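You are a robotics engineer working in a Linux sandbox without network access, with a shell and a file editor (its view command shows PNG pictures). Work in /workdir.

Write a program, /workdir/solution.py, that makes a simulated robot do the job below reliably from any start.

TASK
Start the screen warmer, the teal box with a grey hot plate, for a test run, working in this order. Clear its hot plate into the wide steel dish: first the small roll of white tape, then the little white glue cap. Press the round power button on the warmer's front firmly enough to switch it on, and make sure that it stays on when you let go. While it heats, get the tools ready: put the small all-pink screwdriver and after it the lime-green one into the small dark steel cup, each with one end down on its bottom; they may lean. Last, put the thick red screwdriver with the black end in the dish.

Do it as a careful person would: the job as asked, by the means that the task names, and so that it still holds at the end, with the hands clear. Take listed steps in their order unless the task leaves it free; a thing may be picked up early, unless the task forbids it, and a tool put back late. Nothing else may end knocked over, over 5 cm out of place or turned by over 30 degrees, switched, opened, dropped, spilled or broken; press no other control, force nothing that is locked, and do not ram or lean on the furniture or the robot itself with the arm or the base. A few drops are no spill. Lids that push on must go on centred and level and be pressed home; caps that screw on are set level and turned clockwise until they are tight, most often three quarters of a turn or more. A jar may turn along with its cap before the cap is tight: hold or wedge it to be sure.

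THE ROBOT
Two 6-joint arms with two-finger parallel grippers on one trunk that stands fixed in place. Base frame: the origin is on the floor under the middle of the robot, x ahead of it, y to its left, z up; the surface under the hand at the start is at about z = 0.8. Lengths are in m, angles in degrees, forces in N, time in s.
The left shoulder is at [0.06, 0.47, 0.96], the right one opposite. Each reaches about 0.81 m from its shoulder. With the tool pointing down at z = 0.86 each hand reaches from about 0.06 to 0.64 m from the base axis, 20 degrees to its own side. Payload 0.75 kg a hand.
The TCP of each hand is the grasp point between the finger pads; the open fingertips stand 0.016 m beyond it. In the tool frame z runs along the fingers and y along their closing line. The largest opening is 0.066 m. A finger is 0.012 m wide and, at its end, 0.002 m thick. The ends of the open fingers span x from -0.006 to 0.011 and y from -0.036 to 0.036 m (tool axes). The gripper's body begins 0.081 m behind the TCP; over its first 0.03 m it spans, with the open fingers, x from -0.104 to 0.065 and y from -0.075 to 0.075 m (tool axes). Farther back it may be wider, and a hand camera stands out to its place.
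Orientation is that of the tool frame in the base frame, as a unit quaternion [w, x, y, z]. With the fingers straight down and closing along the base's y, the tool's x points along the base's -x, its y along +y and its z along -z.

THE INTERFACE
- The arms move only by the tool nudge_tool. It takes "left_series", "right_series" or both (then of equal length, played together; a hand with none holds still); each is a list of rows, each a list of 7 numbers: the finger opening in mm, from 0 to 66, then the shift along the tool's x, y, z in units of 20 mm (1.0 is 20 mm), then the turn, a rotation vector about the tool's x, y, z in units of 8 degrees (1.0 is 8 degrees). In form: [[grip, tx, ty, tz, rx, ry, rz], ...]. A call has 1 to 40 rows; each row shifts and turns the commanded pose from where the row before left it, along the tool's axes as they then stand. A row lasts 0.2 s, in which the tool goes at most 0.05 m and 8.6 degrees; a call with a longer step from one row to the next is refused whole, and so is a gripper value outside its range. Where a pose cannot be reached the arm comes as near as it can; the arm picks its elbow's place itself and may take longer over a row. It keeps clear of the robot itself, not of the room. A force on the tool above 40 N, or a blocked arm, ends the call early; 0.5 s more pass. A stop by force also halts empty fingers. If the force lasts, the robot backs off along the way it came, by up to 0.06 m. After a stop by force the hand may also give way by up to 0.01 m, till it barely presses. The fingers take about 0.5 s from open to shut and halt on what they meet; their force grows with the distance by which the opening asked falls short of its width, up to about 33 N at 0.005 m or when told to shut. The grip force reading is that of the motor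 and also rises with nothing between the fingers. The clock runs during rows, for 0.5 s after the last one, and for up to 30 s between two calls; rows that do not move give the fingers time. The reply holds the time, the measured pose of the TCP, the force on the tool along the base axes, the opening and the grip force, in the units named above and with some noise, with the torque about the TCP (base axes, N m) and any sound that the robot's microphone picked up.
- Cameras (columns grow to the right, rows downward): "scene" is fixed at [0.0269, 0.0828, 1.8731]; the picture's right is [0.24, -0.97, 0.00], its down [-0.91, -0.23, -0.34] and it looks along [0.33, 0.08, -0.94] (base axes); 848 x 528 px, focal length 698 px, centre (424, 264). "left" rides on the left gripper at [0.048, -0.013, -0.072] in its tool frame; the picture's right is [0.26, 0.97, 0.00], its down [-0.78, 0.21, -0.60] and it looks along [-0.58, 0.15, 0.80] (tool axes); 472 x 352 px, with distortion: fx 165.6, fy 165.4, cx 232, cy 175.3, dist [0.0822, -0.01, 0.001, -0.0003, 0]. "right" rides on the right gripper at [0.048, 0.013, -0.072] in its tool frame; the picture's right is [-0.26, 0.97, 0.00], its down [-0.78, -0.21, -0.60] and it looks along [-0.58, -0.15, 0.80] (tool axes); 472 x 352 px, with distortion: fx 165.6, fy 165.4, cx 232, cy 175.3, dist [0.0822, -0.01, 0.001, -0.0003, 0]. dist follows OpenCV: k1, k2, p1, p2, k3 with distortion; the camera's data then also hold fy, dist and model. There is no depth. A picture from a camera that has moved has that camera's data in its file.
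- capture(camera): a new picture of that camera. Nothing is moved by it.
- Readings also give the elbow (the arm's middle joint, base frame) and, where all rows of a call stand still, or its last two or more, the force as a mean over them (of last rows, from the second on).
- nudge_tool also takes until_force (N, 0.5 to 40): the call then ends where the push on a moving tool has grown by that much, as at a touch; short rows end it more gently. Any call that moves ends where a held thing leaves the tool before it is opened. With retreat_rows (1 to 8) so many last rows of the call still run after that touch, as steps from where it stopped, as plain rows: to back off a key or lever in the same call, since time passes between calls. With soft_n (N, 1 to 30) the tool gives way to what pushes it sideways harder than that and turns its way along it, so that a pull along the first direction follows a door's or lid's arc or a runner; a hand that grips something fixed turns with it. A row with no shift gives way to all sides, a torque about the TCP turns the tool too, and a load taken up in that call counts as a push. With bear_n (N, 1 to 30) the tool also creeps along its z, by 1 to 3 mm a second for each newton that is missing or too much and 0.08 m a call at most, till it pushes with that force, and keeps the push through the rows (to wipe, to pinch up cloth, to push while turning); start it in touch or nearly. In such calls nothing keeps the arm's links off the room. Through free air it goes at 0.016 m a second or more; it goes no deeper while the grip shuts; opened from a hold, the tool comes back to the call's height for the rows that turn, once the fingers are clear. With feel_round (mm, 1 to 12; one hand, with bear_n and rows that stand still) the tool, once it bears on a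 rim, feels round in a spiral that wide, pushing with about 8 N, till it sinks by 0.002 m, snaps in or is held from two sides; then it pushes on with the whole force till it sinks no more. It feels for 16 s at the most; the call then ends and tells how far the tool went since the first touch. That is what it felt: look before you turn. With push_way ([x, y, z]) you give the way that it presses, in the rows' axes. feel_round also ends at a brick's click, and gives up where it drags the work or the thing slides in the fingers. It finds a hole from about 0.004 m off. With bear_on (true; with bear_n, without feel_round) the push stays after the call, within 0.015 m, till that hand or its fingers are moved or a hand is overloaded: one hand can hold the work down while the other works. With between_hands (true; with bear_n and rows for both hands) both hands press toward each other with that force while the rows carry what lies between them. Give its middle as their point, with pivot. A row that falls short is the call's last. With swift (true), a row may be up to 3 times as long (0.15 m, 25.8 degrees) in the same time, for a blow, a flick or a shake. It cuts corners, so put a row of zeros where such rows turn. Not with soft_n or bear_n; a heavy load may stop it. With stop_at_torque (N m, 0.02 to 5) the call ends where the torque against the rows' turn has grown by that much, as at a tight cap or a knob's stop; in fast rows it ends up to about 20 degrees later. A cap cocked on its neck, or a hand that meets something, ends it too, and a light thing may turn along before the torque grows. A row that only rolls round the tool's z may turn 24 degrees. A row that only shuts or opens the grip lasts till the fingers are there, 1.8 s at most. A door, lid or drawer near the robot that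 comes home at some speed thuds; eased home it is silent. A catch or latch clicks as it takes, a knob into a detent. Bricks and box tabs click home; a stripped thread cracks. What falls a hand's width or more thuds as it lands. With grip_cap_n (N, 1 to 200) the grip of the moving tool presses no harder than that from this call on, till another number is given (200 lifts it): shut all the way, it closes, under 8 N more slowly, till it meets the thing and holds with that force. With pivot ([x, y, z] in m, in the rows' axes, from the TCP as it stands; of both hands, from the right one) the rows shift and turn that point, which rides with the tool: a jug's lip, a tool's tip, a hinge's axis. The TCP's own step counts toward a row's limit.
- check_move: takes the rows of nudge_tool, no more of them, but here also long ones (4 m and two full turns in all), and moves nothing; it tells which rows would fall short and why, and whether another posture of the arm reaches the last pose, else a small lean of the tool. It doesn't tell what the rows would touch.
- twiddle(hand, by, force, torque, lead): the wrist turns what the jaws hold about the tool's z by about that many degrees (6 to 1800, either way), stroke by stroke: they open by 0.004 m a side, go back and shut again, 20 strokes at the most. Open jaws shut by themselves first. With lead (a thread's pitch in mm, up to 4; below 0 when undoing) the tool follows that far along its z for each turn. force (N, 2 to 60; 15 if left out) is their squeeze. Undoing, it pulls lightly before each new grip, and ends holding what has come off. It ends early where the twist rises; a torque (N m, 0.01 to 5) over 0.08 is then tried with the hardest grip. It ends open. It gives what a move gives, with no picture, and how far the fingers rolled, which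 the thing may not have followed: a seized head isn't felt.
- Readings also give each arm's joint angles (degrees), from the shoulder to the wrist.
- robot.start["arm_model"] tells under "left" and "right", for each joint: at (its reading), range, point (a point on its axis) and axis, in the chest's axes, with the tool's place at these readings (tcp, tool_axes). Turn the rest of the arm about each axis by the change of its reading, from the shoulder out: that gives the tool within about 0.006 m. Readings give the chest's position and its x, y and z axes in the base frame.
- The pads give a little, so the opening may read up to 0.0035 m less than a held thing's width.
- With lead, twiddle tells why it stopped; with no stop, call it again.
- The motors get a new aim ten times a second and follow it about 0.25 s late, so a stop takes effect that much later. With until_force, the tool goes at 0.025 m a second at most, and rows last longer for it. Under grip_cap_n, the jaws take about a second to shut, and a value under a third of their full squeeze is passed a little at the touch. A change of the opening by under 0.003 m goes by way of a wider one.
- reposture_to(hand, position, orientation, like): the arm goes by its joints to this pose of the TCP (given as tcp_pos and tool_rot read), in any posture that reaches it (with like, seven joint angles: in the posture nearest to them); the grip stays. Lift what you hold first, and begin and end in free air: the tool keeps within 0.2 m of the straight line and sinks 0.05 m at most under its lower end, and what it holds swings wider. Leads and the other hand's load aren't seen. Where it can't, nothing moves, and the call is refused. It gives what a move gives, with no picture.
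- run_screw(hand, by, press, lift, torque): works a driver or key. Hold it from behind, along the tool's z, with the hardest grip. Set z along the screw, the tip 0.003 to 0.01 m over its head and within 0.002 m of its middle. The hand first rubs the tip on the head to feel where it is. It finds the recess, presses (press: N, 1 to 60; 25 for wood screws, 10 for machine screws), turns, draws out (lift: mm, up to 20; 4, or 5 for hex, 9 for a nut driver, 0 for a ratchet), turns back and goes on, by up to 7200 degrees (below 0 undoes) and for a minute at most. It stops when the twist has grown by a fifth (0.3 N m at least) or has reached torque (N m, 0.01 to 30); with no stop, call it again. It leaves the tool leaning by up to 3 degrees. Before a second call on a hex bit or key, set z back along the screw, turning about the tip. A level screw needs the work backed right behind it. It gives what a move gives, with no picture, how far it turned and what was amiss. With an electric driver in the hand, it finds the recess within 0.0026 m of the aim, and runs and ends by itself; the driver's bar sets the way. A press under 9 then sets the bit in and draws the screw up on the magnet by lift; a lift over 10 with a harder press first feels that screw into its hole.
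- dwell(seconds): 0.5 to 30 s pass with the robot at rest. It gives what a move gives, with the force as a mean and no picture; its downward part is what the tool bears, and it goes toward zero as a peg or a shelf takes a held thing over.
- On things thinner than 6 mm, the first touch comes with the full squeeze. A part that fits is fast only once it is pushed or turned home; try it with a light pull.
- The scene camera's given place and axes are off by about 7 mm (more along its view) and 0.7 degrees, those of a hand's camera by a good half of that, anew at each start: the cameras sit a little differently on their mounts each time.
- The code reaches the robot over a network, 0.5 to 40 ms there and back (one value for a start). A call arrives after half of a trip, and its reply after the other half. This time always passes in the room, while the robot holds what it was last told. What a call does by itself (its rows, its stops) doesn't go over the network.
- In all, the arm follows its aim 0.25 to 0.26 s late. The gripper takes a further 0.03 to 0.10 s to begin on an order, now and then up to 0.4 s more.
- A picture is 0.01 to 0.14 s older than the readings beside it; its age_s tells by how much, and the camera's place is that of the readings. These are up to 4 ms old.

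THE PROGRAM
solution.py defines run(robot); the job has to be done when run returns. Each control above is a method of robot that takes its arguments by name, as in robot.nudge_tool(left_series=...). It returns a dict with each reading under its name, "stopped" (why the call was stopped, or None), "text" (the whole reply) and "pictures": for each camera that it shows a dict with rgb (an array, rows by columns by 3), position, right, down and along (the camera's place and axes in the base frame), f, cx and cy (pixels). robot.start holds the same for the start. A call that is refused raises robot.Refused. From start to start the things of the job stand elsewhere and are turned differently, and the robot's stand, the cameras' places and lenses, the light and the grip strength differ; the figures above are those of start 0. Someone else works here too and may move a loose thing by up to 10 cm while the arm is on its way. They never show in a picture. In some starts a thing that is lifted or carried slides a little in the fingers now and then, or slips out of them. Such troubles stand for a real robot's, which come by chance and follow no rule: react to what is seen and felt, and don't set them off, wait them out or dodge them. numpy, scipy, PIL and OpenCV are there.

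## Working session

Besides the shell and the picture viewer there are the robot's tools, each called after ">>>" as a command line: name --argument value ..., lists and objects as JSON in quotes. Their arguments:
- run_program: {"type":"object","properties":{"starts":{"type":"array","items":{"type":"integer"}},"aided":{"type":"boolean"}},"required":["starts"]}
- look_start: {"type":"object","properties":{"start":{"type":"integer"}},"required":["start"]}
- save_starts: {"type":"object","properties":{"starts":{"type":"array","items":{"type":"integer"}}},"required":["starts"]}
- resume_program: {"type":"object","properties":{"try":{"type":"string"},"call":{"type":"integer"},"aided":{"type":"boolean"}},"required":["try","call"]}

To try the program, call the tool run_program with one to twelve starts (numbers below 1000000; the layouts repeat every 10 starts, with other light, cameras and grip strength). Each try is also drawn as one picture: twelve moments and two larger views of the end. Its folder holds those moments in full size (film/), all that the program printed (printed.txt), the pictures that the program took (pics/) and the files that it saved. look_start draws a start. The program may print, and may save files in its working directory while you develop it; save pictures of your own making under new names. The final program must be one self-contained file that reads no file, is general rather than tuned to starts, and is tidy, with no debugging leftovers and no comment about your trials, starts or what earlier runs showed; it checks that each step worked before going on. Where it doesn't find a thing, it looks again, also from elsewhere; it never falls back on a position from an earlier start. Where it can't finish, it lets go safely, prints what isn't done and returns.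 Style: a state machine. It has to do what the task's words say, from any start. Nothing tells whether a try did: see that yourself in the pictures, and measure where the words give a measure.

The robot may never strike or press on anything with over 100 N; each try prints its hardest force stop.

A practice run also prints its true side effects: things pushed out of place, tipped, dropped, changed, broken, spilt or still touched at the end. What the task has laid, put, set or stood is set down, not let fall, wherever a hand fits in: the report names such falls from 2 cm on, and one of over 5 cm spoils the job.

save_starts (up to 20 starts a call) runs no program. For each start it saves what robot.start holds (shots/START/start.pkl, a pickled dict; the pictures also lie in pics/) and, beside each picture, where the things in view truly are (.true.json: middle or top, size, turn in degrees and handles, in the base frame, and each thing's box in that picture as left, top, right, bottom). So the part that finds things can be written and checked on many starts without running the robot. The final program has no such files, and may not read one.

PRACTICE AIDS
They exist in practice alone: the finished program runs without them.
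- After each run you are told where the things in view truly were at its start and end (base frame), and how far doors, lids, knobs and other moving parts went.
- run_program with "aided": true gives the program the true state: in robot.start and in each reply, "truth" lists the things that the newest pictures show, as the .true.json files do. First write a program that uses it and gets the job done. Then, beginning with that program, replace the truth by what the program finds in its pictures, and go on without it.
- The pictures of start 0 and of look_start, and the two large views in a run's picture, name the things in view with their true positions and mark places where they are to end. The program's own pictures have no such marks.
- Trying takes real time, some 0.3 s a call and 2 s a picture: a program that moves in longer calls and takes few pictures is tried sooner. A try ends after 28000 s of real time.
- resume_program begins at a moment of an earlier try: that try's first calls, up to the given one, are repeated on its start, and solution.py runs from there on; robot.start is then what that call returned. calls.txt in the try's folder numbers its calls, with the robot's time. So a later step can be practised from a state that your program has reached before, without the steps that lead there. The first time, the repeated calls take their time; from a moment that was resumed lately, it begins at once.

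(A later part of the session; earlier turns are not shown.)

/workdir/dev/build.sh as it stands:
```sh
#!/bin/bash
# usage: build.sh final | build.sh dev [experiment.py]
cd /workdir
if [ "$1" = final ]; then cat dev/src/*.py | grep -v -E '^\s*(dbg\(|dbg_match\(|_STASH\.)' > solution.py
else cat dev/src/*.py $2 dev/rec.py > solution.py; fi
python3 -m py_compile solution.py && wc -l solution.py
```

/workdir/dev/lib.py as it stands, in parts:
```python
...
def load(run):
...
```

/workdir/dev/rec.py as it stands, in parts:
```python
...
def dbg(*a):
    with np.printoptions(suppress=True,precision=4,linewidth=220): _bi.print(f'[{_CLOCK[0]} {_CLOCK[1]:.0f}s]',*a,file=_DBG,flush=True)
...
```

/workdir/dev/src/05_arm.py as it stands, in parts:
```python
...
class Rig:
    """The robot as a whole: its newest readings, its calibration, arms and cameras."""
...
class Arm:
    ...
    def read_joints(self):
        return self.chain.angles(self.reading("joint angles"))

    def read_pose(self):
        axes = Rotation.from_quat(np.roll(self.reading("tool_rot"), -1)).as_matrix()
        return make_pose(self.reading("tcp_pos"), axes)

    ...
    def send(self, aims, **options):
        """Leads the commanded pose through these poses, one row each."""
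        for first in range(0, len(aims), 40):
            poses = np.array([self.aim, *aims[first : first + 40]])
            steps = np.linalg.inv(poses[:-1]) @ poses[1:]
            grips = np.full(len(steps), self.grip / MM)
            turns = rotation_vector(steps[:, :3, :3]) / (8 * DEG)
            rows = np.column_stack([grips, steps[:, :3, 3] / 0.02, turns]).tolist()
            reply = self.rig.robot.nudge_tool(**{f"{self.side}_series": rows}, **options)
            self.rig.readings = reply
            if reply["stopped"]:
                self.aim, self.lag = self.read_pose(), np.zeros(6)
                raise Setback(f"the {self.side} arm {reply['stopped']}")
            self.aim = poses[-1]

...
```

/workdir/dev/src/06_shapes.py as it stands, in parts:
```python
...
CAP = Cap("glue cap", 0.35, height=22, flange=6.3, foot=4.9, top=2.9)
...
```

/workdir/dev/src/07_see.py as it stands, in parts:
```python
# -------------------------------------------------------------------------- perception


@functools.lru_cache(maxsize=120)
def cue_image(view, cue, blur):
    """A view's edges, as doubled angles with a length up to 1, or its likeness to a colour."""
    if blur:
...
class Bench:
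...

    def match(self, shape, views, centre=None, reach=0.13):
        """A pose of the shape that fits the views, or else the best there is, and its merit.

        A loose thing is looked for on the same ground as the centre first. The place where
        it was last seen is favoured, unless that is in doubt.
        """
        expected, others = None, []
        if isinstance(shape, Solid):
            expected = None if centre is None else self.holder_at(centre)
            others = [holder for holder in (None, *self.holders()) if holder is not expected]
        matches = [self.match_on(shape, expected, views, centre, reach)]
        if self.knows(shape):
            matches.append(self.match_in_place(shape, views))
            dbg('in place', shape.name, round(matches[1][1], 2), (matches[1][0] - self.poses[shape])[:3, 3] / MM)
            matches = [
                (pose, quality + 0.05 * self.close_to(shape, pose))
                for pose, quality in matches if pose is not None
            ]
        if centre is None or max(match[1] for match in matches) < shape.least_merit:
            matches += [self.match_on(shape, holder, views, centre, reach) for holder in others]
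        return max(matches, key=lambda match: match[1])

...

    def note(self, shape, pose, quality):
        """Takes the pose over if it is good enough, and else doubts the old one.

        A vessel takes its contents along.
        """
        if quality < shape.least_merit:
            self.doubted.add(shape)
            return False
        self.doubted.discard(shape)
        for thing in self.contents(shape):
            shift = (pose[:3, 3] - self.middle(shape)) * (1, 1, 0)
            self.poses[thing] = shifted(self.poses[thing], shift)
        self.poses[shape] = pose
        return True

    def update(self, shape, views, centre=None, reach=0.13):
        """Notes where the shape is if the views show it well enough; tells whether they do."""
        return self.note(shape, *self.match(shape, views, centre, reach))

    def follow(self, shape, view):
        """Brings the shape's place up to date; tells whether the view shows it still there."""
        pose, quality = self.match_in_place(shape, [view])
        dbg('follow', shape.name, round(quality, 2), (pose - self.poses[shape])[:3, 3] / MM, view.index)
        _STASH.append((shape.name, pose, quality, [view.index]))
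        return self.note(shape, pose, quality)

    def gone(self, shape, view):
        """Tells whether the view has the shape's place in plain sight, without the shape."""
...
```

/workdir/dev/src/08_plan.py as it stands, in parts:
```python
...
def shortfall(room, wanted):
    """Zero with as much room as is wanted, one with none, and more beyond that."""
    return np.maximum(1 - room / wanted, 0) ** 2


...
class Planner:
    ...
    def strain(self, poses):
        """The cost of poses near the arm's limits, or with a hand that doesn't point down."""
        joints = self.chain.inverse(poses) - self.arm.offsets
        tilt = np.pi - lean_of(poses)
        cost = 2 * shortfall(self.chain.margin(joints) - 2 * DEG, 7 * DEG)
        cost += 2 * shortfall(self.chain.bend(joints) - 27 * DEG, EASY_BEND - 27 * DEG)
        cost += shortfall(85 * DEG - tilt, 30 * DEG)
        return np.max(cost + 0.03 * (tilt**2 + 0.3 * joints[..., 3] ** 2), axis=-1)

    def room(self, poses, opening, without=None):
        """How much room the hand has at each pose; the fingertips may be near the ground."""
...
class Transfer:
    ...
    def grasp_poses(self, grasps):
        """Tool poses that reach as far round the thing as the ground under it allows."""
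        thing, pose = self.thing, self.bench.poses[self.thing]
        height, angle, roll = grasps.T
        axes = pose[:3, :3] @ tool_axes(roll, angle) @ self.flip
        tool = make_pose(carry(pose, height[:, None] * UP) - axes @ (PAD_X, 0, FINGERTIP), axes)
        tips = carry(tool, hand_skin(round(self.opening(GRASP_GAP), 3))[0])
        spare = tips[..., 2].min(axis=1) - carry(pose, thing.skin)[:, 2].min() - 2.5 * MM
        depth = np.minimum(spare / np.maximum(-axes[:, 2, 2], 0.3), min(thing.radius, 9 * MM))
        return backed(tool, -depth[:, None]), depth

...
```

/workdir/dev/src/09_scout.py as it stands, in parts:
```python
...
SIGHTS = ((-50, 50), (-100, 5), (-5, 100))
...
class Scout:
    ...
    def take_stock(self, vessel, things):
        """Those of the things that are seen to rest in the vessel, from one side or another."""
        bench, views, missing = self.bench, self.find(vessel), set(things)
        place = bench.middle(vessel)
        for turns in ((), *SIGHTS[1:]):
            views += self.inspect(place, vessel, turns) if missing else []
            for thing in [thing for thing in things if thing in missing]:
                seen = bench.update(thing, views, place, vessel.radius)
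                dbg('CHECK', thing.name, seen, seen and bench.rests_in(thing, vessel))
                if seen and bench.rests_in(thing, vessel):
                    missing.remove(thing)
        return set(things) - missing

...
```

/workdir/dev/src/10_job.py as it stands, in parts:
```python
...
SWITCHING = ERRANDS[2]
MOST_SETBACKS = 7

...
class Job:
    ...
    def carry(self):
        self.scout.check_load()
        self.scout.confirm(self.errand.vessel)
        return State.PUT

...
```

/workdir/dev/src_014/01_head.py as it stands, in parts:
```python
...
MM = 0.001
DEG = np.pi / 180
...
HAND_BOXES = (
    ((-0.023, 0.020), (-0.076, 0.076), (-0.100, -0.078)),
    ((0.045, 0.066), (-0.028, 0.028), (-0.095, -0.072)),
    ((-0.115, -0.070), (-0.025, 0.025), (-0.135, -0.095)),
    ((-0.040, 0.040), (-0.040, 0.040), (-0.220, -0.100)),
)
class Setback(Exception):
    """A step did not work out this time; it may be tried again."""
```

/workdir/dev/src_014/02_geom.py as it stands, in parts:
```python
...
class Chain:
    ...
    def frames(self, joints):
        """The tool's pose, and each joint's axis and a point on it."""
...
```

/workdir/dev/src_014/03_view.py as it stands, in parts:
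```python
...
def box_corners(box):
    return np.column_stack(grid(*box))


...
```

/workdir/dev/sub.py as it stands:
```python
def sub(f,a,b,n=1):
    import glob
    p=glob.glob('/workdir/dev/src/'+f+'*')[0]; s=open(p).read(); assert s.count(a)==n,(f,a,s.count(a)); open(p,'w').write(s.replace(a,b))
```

View /workdir/start0/pics/000_scene.png

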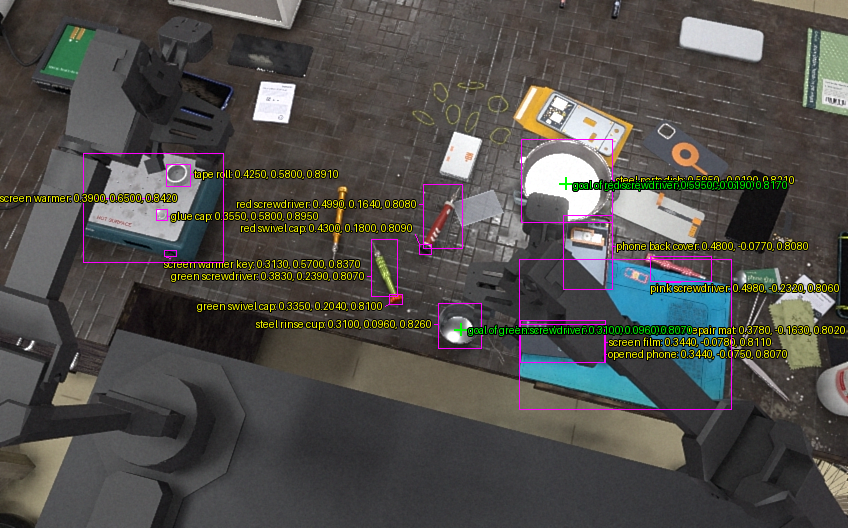

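```bash
cd /workdir && python3 - <<'E'
import glob,re,pickle
import numpy as np
for f in sorted(glob.glob('runs/01[3456]_*/dbg.txt')):
    L=open(f).read().split('\n'); out=[]; cur=[]
    for l in L:
        if re.search(r'\] push',l):
            v=re.findall(r'-?\d+\.\d*(?:e-?\d+)?',l.split('] ',1)[1]); cur.append(([float(x) for x in v],int(l[1:].split()[0])))
        if 'display' in l and cur:
            b=[float(x) for x in re.findall(r'\d+\.\d*',l.split('display')[1])]
            d=pickle.load(open(f.replace('dbg.txt','log.pkl'),'rb'))
            clicks=[c for c in range(cur[0][1]-2,cur[-1][1]+3) if d['calls'][c-1][2].get('heard')]
            print(f.split('/')[1],'LIT ' if b[2]>b[0]+70 else 'DARK','n',len(cur),'x',[round(c[0][0],1) for c in cur[-3:]],'yz',np.round(cur[-1][0][1:3],1),'F',[round(c[0][3]) for c in cur[-3:]],'clicks at',[c-cur[-1][1] for c in clicks],b[:3]); cur=[]
E
```

```text
013_start13 LIT  n 5 x [-2.9, -1.6, 0.0] yz [ 0.1 -1.1] F [-5, -8, -23] clicks at [-1] [25.0, 88.0, 220.0]
013_start6 LIT  n 4 x [-3.4, -1.4, -0.3] yz [ 0.1 -1.7] F [-6, -2, -16] clicks at [-1] [35.0, 133.0, 252.0]
013_start7 LIT  n 6 x [0.0, 1.7, 2.8] yz [ 0.3 -1. ] F [-7, -7, -24] clicks at [-1] [30.0, 121.0, 232.0]
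013_start8 LIT  n 4 x [-4.5, -3.3, -1.9] yz [ 0.  -0.8] F [-5, -6, -24] clicks at [-1] [28.0, 82.0, 235.4]
013_start9 LIT  n 5 x [-3.2, -2.0, -0.5] yz [ 0.4 -1.5] F [-7, -2, -18] clicks at [-1] [27.6, 115.0, 219.0]
014_start21 DARK n 4 x [-3.1, -2.8, -1.4] yz [ 0.3 -1.2] F [-8, -6, -22] clicks at [-1] [6.0, 7.0, 9.0]
014_start21 LIT  n 4 x [-2.9, -2.2, -0.4] yz [ 0.2 -1. ] F [-7, -1, -24] clicks at [-1] [26.0, 63.0, 228.4]
014_start26 LIT  n 7 x [-0.4, 0.5, 1.6] yz [-0.3 -0.9] F [-6, -8, -18] clicks at [-1] [29.0, 111.0, 246.0]
014_start28 LIT  n 3 x [-7.0, -4.8, -3.8] yz [-0.2 -1.6] F [-8, -10, -15] clicks at [-1] [23.0, 66.0, 215.4]
014_start30 LIT  n 3 x [-5.9, -4.3, -3.0] yz [ 0.4 -0.5] F [-8, -8, -18] clicks at [-1] [28.0, 81.0, 241.4]
014_start47 LIT  n 4 x [-4.0, -2.5, -1.8] yz [ 0.2 -1.1] F [-4, -5, -18] clicks at [-1] [34.0, 118.0, 221.0]
014_start55 LIT  n 5 x [-2.4, -1.3, 0.1] yz [ 0.4 -0.3] F [-4, -9, -17] clicks at [-1] [27.0, 97.0, 236.4]
015_start26 LIT  n 6 x [-1.1, 0.6, 1.6] yz [ 0.5 -0.5] F [-5, -7, -21] clicks at [-1] [30.0, 107.0, 248.0]
015_start30 LIT  n 4 x [-4.3, -3.2, -2.0] yz [ 0.2 -1.8] F [-4, -9, -22] clicks at [-1] [27.0, 80.0, 240.4]
015_start62 LIT  n 4 x [-3.0, -1.4, -0.3] yz [ 0.4 -2.7] F [-6, -8, -16] clicks at [-1] [22.0, 47.0, 218.4]
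015_start73 LIT  n 4 x [-2.5, -0.9, 0.7] yz [ 0.4 -0.7] F [-8, -9, -26] clicks at [-1] [30.6, 116.0, 241.0]
015_start84 LIT  n 4 x [-2.8, -1.8, -0.6] yz [ 0.2 -1.2] F [-8, -8, -20] clicks at [-1] [31.0, 67.0, 252.0]
015_start99 LIT  n 4 x [-3.1, -2.0, -0.8] yz [ 0.1 -0.7] F [-8, -10, -24] clicks at [-1] [29.6, 96.0, 240.0]
016_start102 DARK n 6 x [-2.7, -0.9, 0.0] yz [ 0.4 -1.1] F [-5, -6, -23] clicks at [-1] [9.0, 10.0, 11.4]
016_start102 LIT  n 6 x [-1.7, -0.5, 0.4] yz [ 0.5 -2.6] F [-4, -4, -18] clicks at [-1] [34.0, 119.0, 243.0]
016_start103 LIT  n 4 x [-4.5, -3.1, -2.6] yz [ 0.2 -0.8] F [-8, -10, -20] clicks at [-1] [28.0, 51.0, 240.4]
016_start104 DARK n 4 x [-3.2, -1.7, -0.6] yz [-0.3 -0.9] F [-8, -10, -17] clicks at [-1] [7.0, 8.0, 10.0]
016_start104 LIT  n 4 x [-4.0, -2.1, -1.1] yz [1.  0.3] F [-7, -8, -22] clicks at [-1] [29.0, 77.0, 241.4]
016_start105 LIT  n 4 x [-2.3, -1.4, -0.4] yz [-0.2 -2. ] F [-6, -6, -23] clicks at [-1] [33.0, 131.0, 228.0]
```

```bash
cd /workdir && cat > /tmp/a.py <<'E'
import pickle,re
for run in ('016_start104','014_start21','016_start102'):
    d=pickle.load(open(f'runs/{run}/log.pkl','rb'))
    L=[int(l[1:].split()[0]) for l in open(f'runs/{run}/dbg.txt') if '] push' in l]
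    last=None
    for i in range(L[0]-8,L[-1]+12):
        n,k,r=d['calls'][i]
        t=[{a:b for a,b in x.items() if a not in('box','size','foot_top_z','yaw','tilt')} for x in r.get('truth',[]) if 'warmer' in x['name']]
        if t!=last or r.get('heard'): print(run,i+1,n,r['clock'] if 'clock' in r else '',r.get('heard'),t if t!=last else '')
        last=t
E
python3 /tmp/a.py | cut -c1-330; cat runs/016_start104/printed.txt; ls runs/016_start104
```

```text
016_start104 235 nudge_tool 550.5 None [{'name': 'screen warmer key', 'centre': [0.313, 0.57, 0.837], 'handles': [[0.312, 0.57, 0.837]], 'moves': 'slides', 'axis': [1.0, 0.0, 0.0], 'now': -0.0, 'shut_open': [0.0, 0.002]}, {'name': 'screen warmer', 'centre': [0.39, 0.65, 0.842]}, {'name': 'screen warmer cord', 'centre': [0.366, 0
016_start104 243 nudge_tool 564.4 None [{'name': 'screen warmer key', 'centre': [0.314, 0.57, 0.837], 'handles': [[0.312, 0.57, 0.837]], 'moves': 'slides', 'axis': [1.0, 0.0, 0.0], 'now': 0.0002, 'shut_open': [0.0, 0.002]}, {'name': 'screen warmer', 'centre': [0.39, 0.65, 0.842]}, {'name': 'screen warmer cord', 'centre': [0.366,
016_start104 244 nudge_tool 565.3 click [{'name': 'screen warmer key', 'centre': [0.315, 0.57, 0.837], 'handles': [[0.313, 0.57, 0.837]], 'moves': 'slides', 'axis': [1.0, 0.0, 0.0], 'now': 0.0015, 'shut_open': [0.0, 0.002]}, {'name': 'screen warmer', 'centre': [0.39, 0.65, 0.842]}, {'name': 'screen warmer cord', 'centre': [0.366
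016_start104 245 nudge_tool 566.3 None [{'name': 'screen warmer key', 'centre': [0.316, 0.57, 0.837], 'handles': [[0.314, 0.57, 0.837]], 'moves': 'slides', 'axis': [1.0, 0.0, 0.0], 'now': 0.0015, 'shut_open': [0.0, 0.002]}, {'name': 'screen warmer', 'centre': [0.391, 0.65, 0.842]}, {'name': 'screen warmer cord', 'centre': [0.366
016_start104 246 nudge_tool 568.4 None [{'name': 'screen warmer key', 'centre': [0.314, 0.57, 0.837], 'handles': [[0.312, 0.57, 0.837]], 'moves': 'slides', 'axis': [1.0, 0.0, 0.0], 'now': -0.0, 'shut_open': [0.0, 0.002]}, {'name': 'screen warmer', 'centre': [0.391, 0.65, 0.842]}, {'name': 'screen warmer cord', 'centre': [0.366, 
016_start104 269 nudge_tool 604.6 click [{'name': 'screen warmer key', 'centre': [0.315, 0.57, 0.837], 'handles': [[0.314, 0.57, 0.837]], 'moves': 'slides', 'axis': [1.0, 0.0, 0.0], 'now': 0.0013, 'shut_open': [0.0, 0.002]}, {'name': 'screen warmer', 'centre': [0.391, 0.65, 0.842]}, {'name': 'screen warmer cord', 'centre': [0.36
016_start104 270 nudge_tool 605.5 None [{'name': 'screen warmer key', 'centre': [0.316, 0.57, 0.837], 'handles': [[0.314, 0.57, 0.837]], 'moves': 'slides', 'axis': [1.0, 0.0, 0.0], 'now': 0.0015, 'shut_open': [0.0, 0.002]}, {'name': 'screen warmer', 'centre': [0.391, 0.65, 0.842]}, {'name': 'screen warmer cord', 'centre': [0.366
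016_start104 271 nudge_tool 607.7 None [{'name': 'screen warmer key', 'centre': [0.315, 0.569, 0.837], 'handles': [[0.313, 0.569, 0.837]], 'moves': 'slides', 'axis': [1.0, 0.01, 0.0], 'now': -0.0, 'shut_open': [0.0, 0.002]}, {'name': 'screen warmer', 'centre': [0.391, 0.65, 0.842]}, {'name': 'screen warmer cord', 'centre': [0.36
016_start104 279 nudge_tool 627.9 None [{'name': 'screen warmer key', 'centre': [0.315, 0.569, 0.837], 'handles': [[0.313, 0.569, 0.837]], 'moves': 'slides', 'axis': [1.0, 0.01, 0.0], 'now': -0.0, 'shut_open': [0.0, 0.002]}]
014_start21 128 nudge_tool 306.8 None [{'name': 'screen warmer key', 'centre': [0.313, 0.57, 0.837], 'handles': [[0.312, 0.57, 0.837]], 'moves': 'slides', 'axis': [1.0, 0.0, 0.0], 'now': -0.0, 'shut_open': [0.0, 0.002]}, {'name': 'screen warmer', 'centre': [0.39, 0.65, 0.842]}, {'name': 'screen warmer cord', 'centre': [0.366, 0.
014_start21 136 nudge_tool 321.5 None [{'name': 'screen warmer key', 'centre': [0.314, 0.57, 0.837], 'handles': [[0.312, 0.57, 0.837]], 'moves': 'slides', 'axis': [1.0, 0.0, 0.0], 'now': 0.0004, 'shut_open': [0.0, 0.002]}, {'name': 'screen warmer', 'centre': [0.39, 0.65, 0.842]}, {'name': 'screen warmer cord', 'centre': [0.366, 
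014_start21 137 nudge_tool 322.4 click [{'name': 'screen warmer key', 'centre': [0.314, 0.57, 0.837], 'handles': [[0.313, 0.57, 0.837]], 'moves': 'slides', 'axis': [1.0, 0.0, 0.0], 'now': 0.0009, 'shut_open': [0.0, 0.002]}, {'name': 'screen warmer', 'centre': [0.39, 0.65, 0.842]}, {'name': 'screen warmer cord', 'centre': [0.366,
014_start21 138 nudge_tool 323.4 None [{'name': 'screen warmer key', 'centre': [0.315, 0.57, 0.837], 'handles': [[0.313, 0.57, 0.837]], 'moves': 'slides', 'axis': [1.0, 0.0, 0.0], 'now': 0.0015, 'shut_open': [0.0, 0.002]}, {'name': 'screen warmer', 'centre': [0.39, 0.65, 0.842]}, {'name': 'screen warmer cord', 'centre': [0.366, 
014_start21 139 nudge_tool 325.5 None [{'name': 'screen warmer key', 'centre': [0.313, 0.57, 0.837], 'handles': [[0.312, 0.57, 0.837]], 'moves': 'slides', 'axis': [1.0, 0.0, 0.0], 'now': -0.0, 'shut_open': [0.0, 0.002]}, {'name': 'screen warmer', 'centre': [0.39, 0.65, 0.842]}, {'name': 'screen warmer cord', 'centre': [0.366, 0.
014_start21 151 nudge_tool 344.1 None [{'name': 'screen warmer key', 'centre': [0.313, 0.57, 0.837], 'handles': [[0.312, 0.57, 0.837]], 'moves': 'slides', 'axis': [1.0, 0.0, 0.0], 'now': -0.0, 'shut_open': [0.0, 0.002]}, {'name': 'screen warmer', 'centre': [0.39, 0.65, 0.842]}, {'name': 'screen warmer cord', 'centre': [0.366, 0.
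014_start21 153 nudge_tool 346.6 None [{'name': 'screen warmer key', 'centre': [0.313, 0.57, 0.837], 'handles': [[0.312, 0.57, 0.837]], 'moves': 'slides', 'axis': [1.0, 0.0, 0.0], 'now': -0.0, 'shut_open': [0.0, 0.002]}, {'name': 'screen warmer', 'centre': [0.39, 0.65, 0.842]}, {'name': 'screen warmer cord', 'centre': [0.366, 0.
014_start21 161 nudge_tool 361.3 None [{'name': 'screen warmer key', 'centre': [0.313, 0.57, 0.837], 'handles': [[0.312, 0.57, 0.837]], 'moves': 'slides', 'axis': [1.0, 0.0, 0.0], 'now': 0.0001, 'shut_open': [0.0, 0.002]}, {'name': 'screen warmer', 'centre': [0.39, 0.65, 0.842]}, {'name': 'screen warmer cord', 'centre': [0.366, 
014_start21 162 nudge_tool 362.2 click [{'name': 'screen warmer key', 'centre': [0.314, 0.57, 0.837], 'handles': [[0.313, 0.57, 0.837]], 'moves': 'slides', 'axis': [1.0, 0.0, 0.0], 'now': 0.0009, 'shut_open': [0.0, 0.002]}, {'name': 'screen warmer', 'centre': [0.39, 0.65, 0.842]}, {'name': 'screen warmer cord', 'centre': [0.366,
014_start21 163 nudge_tool 363.2 None [{'name': 'screen warmer key', 'centre': [0.315, 0.57, 0.837], 'handles': [[0.313, 0.57, 0.837]], 'moves': 'slides', 'axis': [1.0, 0.0, 0.0], 'now': 0.0015, 'shut_open': [0.0, 0.002]}, {'name': 'screen warmer', 'centre': [0.39, 0.65, 0.842]}, {'name': 'screen warmer cord', 'centre': [0.366, 
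014_start21 164 nudge_tool 365.3 None [{'name': 'screen warmer key', 'centre': [0.313, 0.57, 0.837], 'handles': [[0.312, 0.57, 0.837]], 'moves': 'slides', 'axis': [1.0, 0.0, 0.0], 'now': -0.0, 'shut_open': [0.0, 0.002]}, {'name': 'screen warmer', 'centre': [0.39, 0.65, 0.842]}, {'name': 'screen warmer cord', 'centre': [0.366, 0.
014_start21 172 nudge_tool 385.1 None [{'name': 'screen warmer key', 'centre': [0.313, 0.57, 0.837], 'handles': [[0.312, 0.57, 0.837]], 'moves': 'slides', 'axis': [1.0, 0.0, 0.0], 'now': -0.0, 'shut_open': [0.0, 0.002]}]
016_start102 343 nudge_tool 920.2 None [{'name': 'screen warmer key', 'centre': [0.313, 0.57, 0.837], 'handles': [[0.312, 0.57, 0.837]], 'moves': 'slides', 'axis': [1.0, 0.0, 0.0], 'now': -0.0, 'shut_open': [0.0, 0.002]}, {'name': 'screen warmer', 'centre': [0.39, 0.65, 0.842]}, {'name': 'screen warmer cord', 'centre': [0.366, 0
016_start102 354 nudge_tool 935.9 click [{'name': 'screen warmer key', 'centre': [0.314, 0.57, 0.837], 'handles': [[0.313, 0.57, 0.837]], 'moves': 'slides', 'axis': [1.0, 0.0, 0.0], 'now': 0.0011, 'shut_open': [0.0, 0.002]}, {'name': 'screen warmer', 'centre': [0.39, 0.65, 0.842]}, {'name': 'screen warmer cord', 'centre': [0.366
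016_start102 355 nudge_tool 936.9 None [{'name': 'screen warmer key', 'centre': [0.315, 0.57, 0.837], 'handles': [[0.313, 0.57, 0.837]], 'moves': 'slides', 'axis': [1.0, 0.0, 0.0], 'now': 0.0015, 'shut_open': [0.0, 0.002]}, {'name': 'screen warmer', 'centre': [0.39, 0.65, 0.842]}, {'name': 'screen warmer cord', 'centre': [0.366,
016_start102 356 nudge_tool 939.0 None [{'name': 'screen warmer key', 'centre': [0.313, 0.57, 0.837], 'handles': [[0.312, 0.57, 0.837]], 'moves': 'slides', 'axis': [1.0, 0.0, 0.0], 'now': -0.0, 'shut_open': [0.0, 0.002]}, {'name': 'screen warmer', 'centre': [0.39, 0.65, 0.842]}, {'name': 'screen warmer cord', 'centre': [0.366, 0
016_start102 381 nudge_tool 978.3 None [{'name': 'screen warmer key', 'centre': [0.313, 0.57, 0.837], 'handles': [[0.312, 0.57, 0.837]], 'moves': 'slides', 'axis': [1.0, 0.0, 0.0], 'now': 0.0001, 'shut_open': [0.0, 0.002]}, {'name': 'screen warmer', 'centre': [0.39, 0.65, 0.842]}, {'name': 'screen warmer cord', 'centre': [0.366,
016_start102 382 nudge_tool 979.2 None [{'name': 'screen warmer key', 'centre': [0.314, 0.57, 0.837], 'handles': [[0.312, 0.57, 0.837]], 'moves': 'slides', 'axis': [1.0, 0.0, 0.0], 'now': 0.0004, 'shut_open': [0.0, 0.002]}, {'name': 'screen warmer', 'centre': [0.39, 0.65, 0.842]}, {'name': 'screen warmer cord', 'centre': [0.366,
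016_start102 383 nudge_tool 980.1 click [{'name': 'screen warmer key', 'centre': [0.315, 0.57, 0.837], 'handles': [[0.313, 0.57, 0.837]], 'moves': 'slides', 'axis': [1.0, 0.0, 0.0], 'now': 0.0015, 'shut_open': [0.0, 0.002]}, {'name': 'screen warmer', 'centre': [0.39, 0.65, 0.842]}, {'name': 'screen warmer cord', 'centre': [0.366
016_start102 385 nudge_tool 983.2 None [{'name': 'screen warmer key', 'centre': [0.313, 0.57, 0.837], 'handles': [[0.312, 0.57, 0.837]], 'moves': 'slides', 'axis': [1.0, 0.0, 0.0], 'now': -0.0, 'shut_open': [0.0, 0.002]}, {'name': 'screen warmer', 'centre': [0.39, 0.65, 0.842]}, {'name': 'screen warmer cord', 'centre': [0.366, 0
016_start102 393 nudge_tool 1003.2 None [{'name': 'screen warmer key', 'centre': [0.313, 0.57, 0.837], 'handles': [[0.312, 0.57, 0.837]], 'moves': 'slides', 'axis': [1.0, 0.0, 0.0], 'now': -0.0, 'shut_open': [0.0, 0.002]}]
Setback while trying to put the glue cap in the dish: the glue cap is no longer where it was
Setback while trying to put the glue cap in the dish: the glue cap is no longer where it was
Setback while trying to put the glue cap in the dish: the glue cap is no longer where it was
Setback while trying to put the glue cap in the dish: the fingers missed the glue cap
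Setback while trying to switch the warmer on: the warmer did not stay on
Setback while trying to put the pink screwdriver in the cup: injected drop
Setback while trying to put the lime-green screwdriver in the cup: injected drop
Setback while trying to put the red screwdriver in the dish: injected drop
The job is done.
calls.txt
dbg.txt
film
film.png
log.pkl
pics
printed.txt
solution.py
```

```bash
cd /workdir && cat > /tmp/a.py <<'E'
exec(open('/workdir/dev/replay.py').read())
R=[]
for f in sorted(glob.glob('runs/01[3456]_*/log.pkl')):
    d=pickle.load(open(f,'rb'))
    class Rb: start=d['start']
    rig=Rig(Rb)
    for i,(n,k,r) in enumerate(d['calls']):
        if n!='nudge_tool': continue
        s='left' if 'left_series' in k else 'right'
        rig.readings=r; a=rig.arms[s]; j=a.read_joints(); T,ax,pts=a.chain.frames(j)
        o=[]
        for box in HAND_BOXES:
            body=carry(T,box_corners([np.linspace(x,y,5) for x,y in box]))
            dd=np.linalg.norm((body-pts[1])[:,:2],axis=1); m=dd.argmin(); o+=[round(dd[m]*1e3),round(body[m,2],2)]
        R.append((min(o[::2]),o,f.split('/')[1],i+1,(j/DEG).round(),any('reach' in x for x in r)))
R.sort(key=lambda r:r[0]); seen=set()
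for r in R:
    if (r[2],r[3]//12) in seen: continue
    seen.add((r[2],r[3]//12)); print(*r)
    if len(seen)>16: break
E
python3 /tmp/a.py | sed 's/np.float64//g'
```

```text
51 [112, (0.97), 178, (1.01), 67, (0.94), 51, (1.05)] 016_start101 308 [-30. -38. 163.  48.  39.  94.] True
52 [113, (0.97), 179, (1.01), 67, (0.94), 52, (1.05)] 016_start101 312 [-30. -38. 163.  48.  38.  94.] False
57 [117, (0.9), 111, (0.86), 159, (0.99), 57, (0.95)] 016_start102 373 [ -64.   -3.  170.  103.   50. -160.] False
59 [118, (0.9), 114, (0.86), 160, (0.99), 59, (0.95)] 016_start102 344 [ -64.   -2.  170.  104.   50. -161.] False
62 [120, (0.89), 118, (0.85), 161, (0.98), 62, (0.94)] 014_start30 153 [ -68.    1.  170.  107.   51. -167.] False
62 [119, (0.89), 120, (0.85), 162, (0.98), 62, (0.95)] 014_start55 145 [ -64.   -3.  170.  107.   47. -167.] False
63 [124, (0.89), 124, (0.85), 165, (0.99), 63, (0.95)] 013_start6 132 [ -64.   -2.  169.  109.   48. -166.] False
63 [120, (0.89), 120, (0.85), 165, (0.98), 63, (0.95)] 015_start99 134 [ -66.   -2.  169.  108.   47. -166.] False
63 [121, (0.89), 122, (0.85), 162, (0.99), 63, (0.95)] 016_start104 271 [ -63.   -3.  170.  107.   49. -166.] False
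64 [122, (0.9), 123, (0.85), 162, (0.99), 64, (0.95)] 013_start13 135 [ -63.   -1.  169.  106.   52. -166.] False
64 [128, (0.89), 128, (0.86), 168, (0.99), 64, (0.95)] 013_start8 137 [ -63.   -3.  169.  110.   48. -166.] False
64 [121, (0.89), 121, (0.85), 163, (0.99), 64, (0.95)] 014_start26 129 [ -66.   -2.  169.  106.   48. -165.] False
64 [132, (0.9), 129, (0.86), 172, (0.99), 64, (0.95)] 014_start28 156 [ -61.   -3.  169.  111.   47. -164.] False
64 [120, (0.89), 120, (0.85), 162, (0.99), 64, (0.95)] 015_start26 189 [ -66.   -2.  169.  106.   48. -165.] False
64 [122, (0.89), 121, (0.85), 161, (0.99), 64, (0.94)] 015_start62 137 [ -65.    1.  169.  106.   54. -166.] False
64 [119, (0.89), 121, (0.85), 160, (0.99), 64, (0.95)] 015_start84 163 [ -64.   -2.  170.  106.   50. -167.] False
64 [121, (0.9), 121, (0.85), 160, (0.99), 64, (0.94)] 016_start102 385 [ -65.    1.  170.  105.   54. -165.] False
```

```bash
cd /workdir && python3 - <<'E'
exec(open('/workdir/dev/sub.py').read())
sub('05','''            if reply["stopped"]:
                self.aim, self.lag = self.read_pose(), np.zeros(6)
                raise Setback(f"the {self.side} arm {reply['stopped']}")
''','''            if reply["stopped"] or "out of reach" in reply["text"]:
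                self.aim, self.lag = self.read_pose(), np.zeros(6)
                raise Setback(f"the {self.side} arm {reply['stopped'] or 'fell short of its aim'}")
''')
sub('08','''        """The cost of poses near the arm's limits, or with a hand that doesn't point down."""
''','''        """The cost of poses near the arm's limits or its base, or that don't point down."""
''')
sub('08','''        cost += shortfall(85 * DEG - tilt, 30 * DEG)
''','''        cost += shortfall(85 * DEG - tilt, 30 * DEG)
        bracket = carry(poses, np.mean(HAND_BOXES[2:3], axis=2))[..., 0, :] - self.chain.shoulder
        cost += 2 * shortfall(np.linalg.norm(bracket[..., :2], axis=-1) - 0.11, 0.02)
''')
sub('08','''        spare = tips[..., 2].min(axis=1) - carry(pose, thing.skin)[:, 2].min() - 2.5 * MM
''','''        lowest = carry(pose, thing.skin)[:, 2].min() + (1.2 if thing is CAP else 2.5) * MM
        spare = tips[..., 2].min(axis=1) - lowest
''')
sub('07','''# -------------------------------------------------------------------------- perception

''','''# -------------------------------------------------------------------------- perception

# The share of a shape's least merit that will do where the thing is bound to be.
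LEEWAY = 0.63

''')
sub('07','''    def match(self, shape, views, centre=None, reach=0.13):''','''    def match(self, shape, views, centre=None, reach=0.13, leeway=1.0):''')
sub('07','''max(match[1] for match in matches) < shape.least_merit:''','''max(match[1] for match in matches) < leeway * shape.least_merit:''')
sub('07','''    def note(self, shape, pose, quality):''','''    def note(self, shape, pose, quality, leeway=1.0):''')
sub('07','''        if quality < shape.least_merit:
            self.doubted.add(shape)''','''        if quality < leeway * shape.least_merit:
            self.doubted.add(shape)''')
sub('07','''    def update(self, shape, views, centre=None, reach=0.13):''','''    def update(self, shape, views, centre=None, reach=0.13, leeway=1.0):''')
sub('07','''        return self.note(shape, *self.match(shape, views, centre, reach))''','''        return self.note(shape, *self.match(shape, views, centre, reach, leeway), leeway)''')
sub('07','''        """Brings the shape's place up to date; tells whether the view shows it still there."""
''','''        """Brings the shape's place up to date; tells whether the view shows it still there.

        The cap gets some leeway, as a single view shows little of it on a glaring plate.
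        """
''')
sub('07','''        return self.note(shape, pose, quality)

    def gone''','''        return self.note(shape, pose, quality, LEEWAY if shape is CAP else 1.0)

    def gone''')
sub('09','''        """Those of the things that are seen to rest in the vessel, from one side or another."""
''','''        """Those of the things that are seen to rest in the vessel, from one side or another.

        They were set down there, so in the end a poorer match will do for one partly hidden.
        """
''')
sub('09','''        for turns in ((), *SIGHTS[1:]):''','''        for turns, leeway in zip(((), *SIGHTS[1:]), (1.0, 1.0, LEEWAY)):''')
sub('09','''bench.update(thing, views, place, vessel.radius)
                dbg''','''bench.update(thing, views, place, vessel.radius, leeway)
                dbg''')
sub('10','MOST_SETBACKS = 7','MOST_SETBACKS = 10')
E
bash dev/build.sh dev; cat dev/tplan.py; export OMP_NUM_THREADS=1; time python3 dev/tplan.py 3 2>&1 | cut -c1-200
```

```text
2343 solution.py
exec(open('/workdir/dev/lib.py').read())
exec(open('/workdir/dev/pt.py').read())
import time
d,vs,rig=load('005')
def report(T):
    P=T.planner; tools,depth=T.grasp_poses(T.grasp[None]); held=T.held(tools,T.grasp[None]); st=T.place_stops(T.placement[None],held)[0]
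    def o(p): return f'tilt {180-lean_of(p)/DEG:.0f} zhead {heading_of(p[:3,2])/DEG:.0f} xhead {heading_of(-p[:3,0])/DEG:.0f} yslope {np.arcsin(p[2,1])/DEG:.0f} m {P.chain.margin(P.chain.inverse(p))/DEG:.0f}'
    print('   grasp s',round((T.grasp[0]+T.thing.length/2)*1e3),'ang',round(T.grasp[1]/DEG),'depth',(depth*1e3).round(1),o(tools[0]),'room',(P.room(tools,T.opening(GRASP_GAP),T.thing)*1e3).round(),end='')
    print('   place',(T.placement*[1e3,1e3,57.3,57.3,57.3]).round(),o(st[0]),'room',(P.room(st,T.opening(RELEASE_GAP),T.thing)*1e3).round(),'m',round((P.chain.margin(P.chain.inverse(st))/DEG).min()),end='')
    pl=T.placed(T.placement[None])[0,0]; sk=carry(pl,T.thing.skin)
    print('   wall',round(T.bench.distance(sk,[T.vessel])*1e3),'others',round(T.bench.distance(sk,P.others(T.thing,T.vessel))*1e3))
    return pl
if __name__=='__main__':
  for s in map(int,sys.argv[1:]):
    B=Bench(); B.poses=nominal(s); del B.poses[BUTTON]; print('start',s,B.middle(CUP))
    if s!=int(sys.argv[1]): B.poses.update(keep)
    for th,ve,side in [(TAPE,DISH,'left'),(CAP,DISH,'left'),(PINK,CUP,'right'),(GREEN,CUP,'left'),(RED,DISH,'left')][0 if s==int(sys.argv[1]) else 2:]:
        t=time.process_time(); Ts=[Transfer(Planner(rig.arms[side],B),th,ve,f) for f in (0,1)]; c=[T.plan() for T in Ts]; T=Ts[np.argmin(c)]; print(th.name,np.round(c,2),f'{time.process_time()-t:.1f}s',end='')
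        B.poses[th]=report(T)
    keep={k:B.poses[k] for k in (TAPE,CAP)}
start 3 [0.374 0.125 0.826]
tape roll [2.08 2.41] 5.4s   grasp s 10 ang 43 depth [4.9] tilt 43 zhead 92 xhead 92 yslope 0 m 22 room [10.]   place [ -3.  19. -43.   0.   0.] tilt 43 zhead -43 xhead -43 yslope 0 m 10 room [ 3. 13.
glue cap [2.28 2.17] 6.6s   grasp s 9 ang 37 depth [6.3] tilt 37 zhead -179 xhead 1 yslope 0 m 28 room [8.]   place [-14.  46. -57.   0.   0.] tilt 37 zhead -57 xhead 123 yslope 0 m 12 room [ 0.  0. 1
pink screwdriver [0.54 0.61] 6.8s   grasp s 79 ang 89 depth [5.1] tilt 0 zhead 155 xhead 83 yslope 0 m 21 room [67.]   place [-17.   2.  12.  35.  16.] tilt 56 zhead 32 xhead 13 yslope 9 m 12 room [ 9
lime-green screwdriver [0.65 0.78] 8.4s   grasp s 84 ang 53 depth [6.4] tilt 34 zhead 36 xhead -144 yslope -0 m 18 room [9.]   place [-16.  -6. -24.  28.   3.] tilt 25 zhead -18 xhead -22 yslope 1 m 1
red screwdriver [1.58 1.03] 9.2s   grasp s 64 ang 93 depth [6.1] tilt 4 zhead 168 xhead -14 yslope -0 m 16 room [9.]   place [ 48.  20.  38. 103. -54.] tilt 55 zhead -58 xhead -140 yslope 52 m 7 room 
real	0m36.802s
user	0m35.861s
sys	0m0.920s
```

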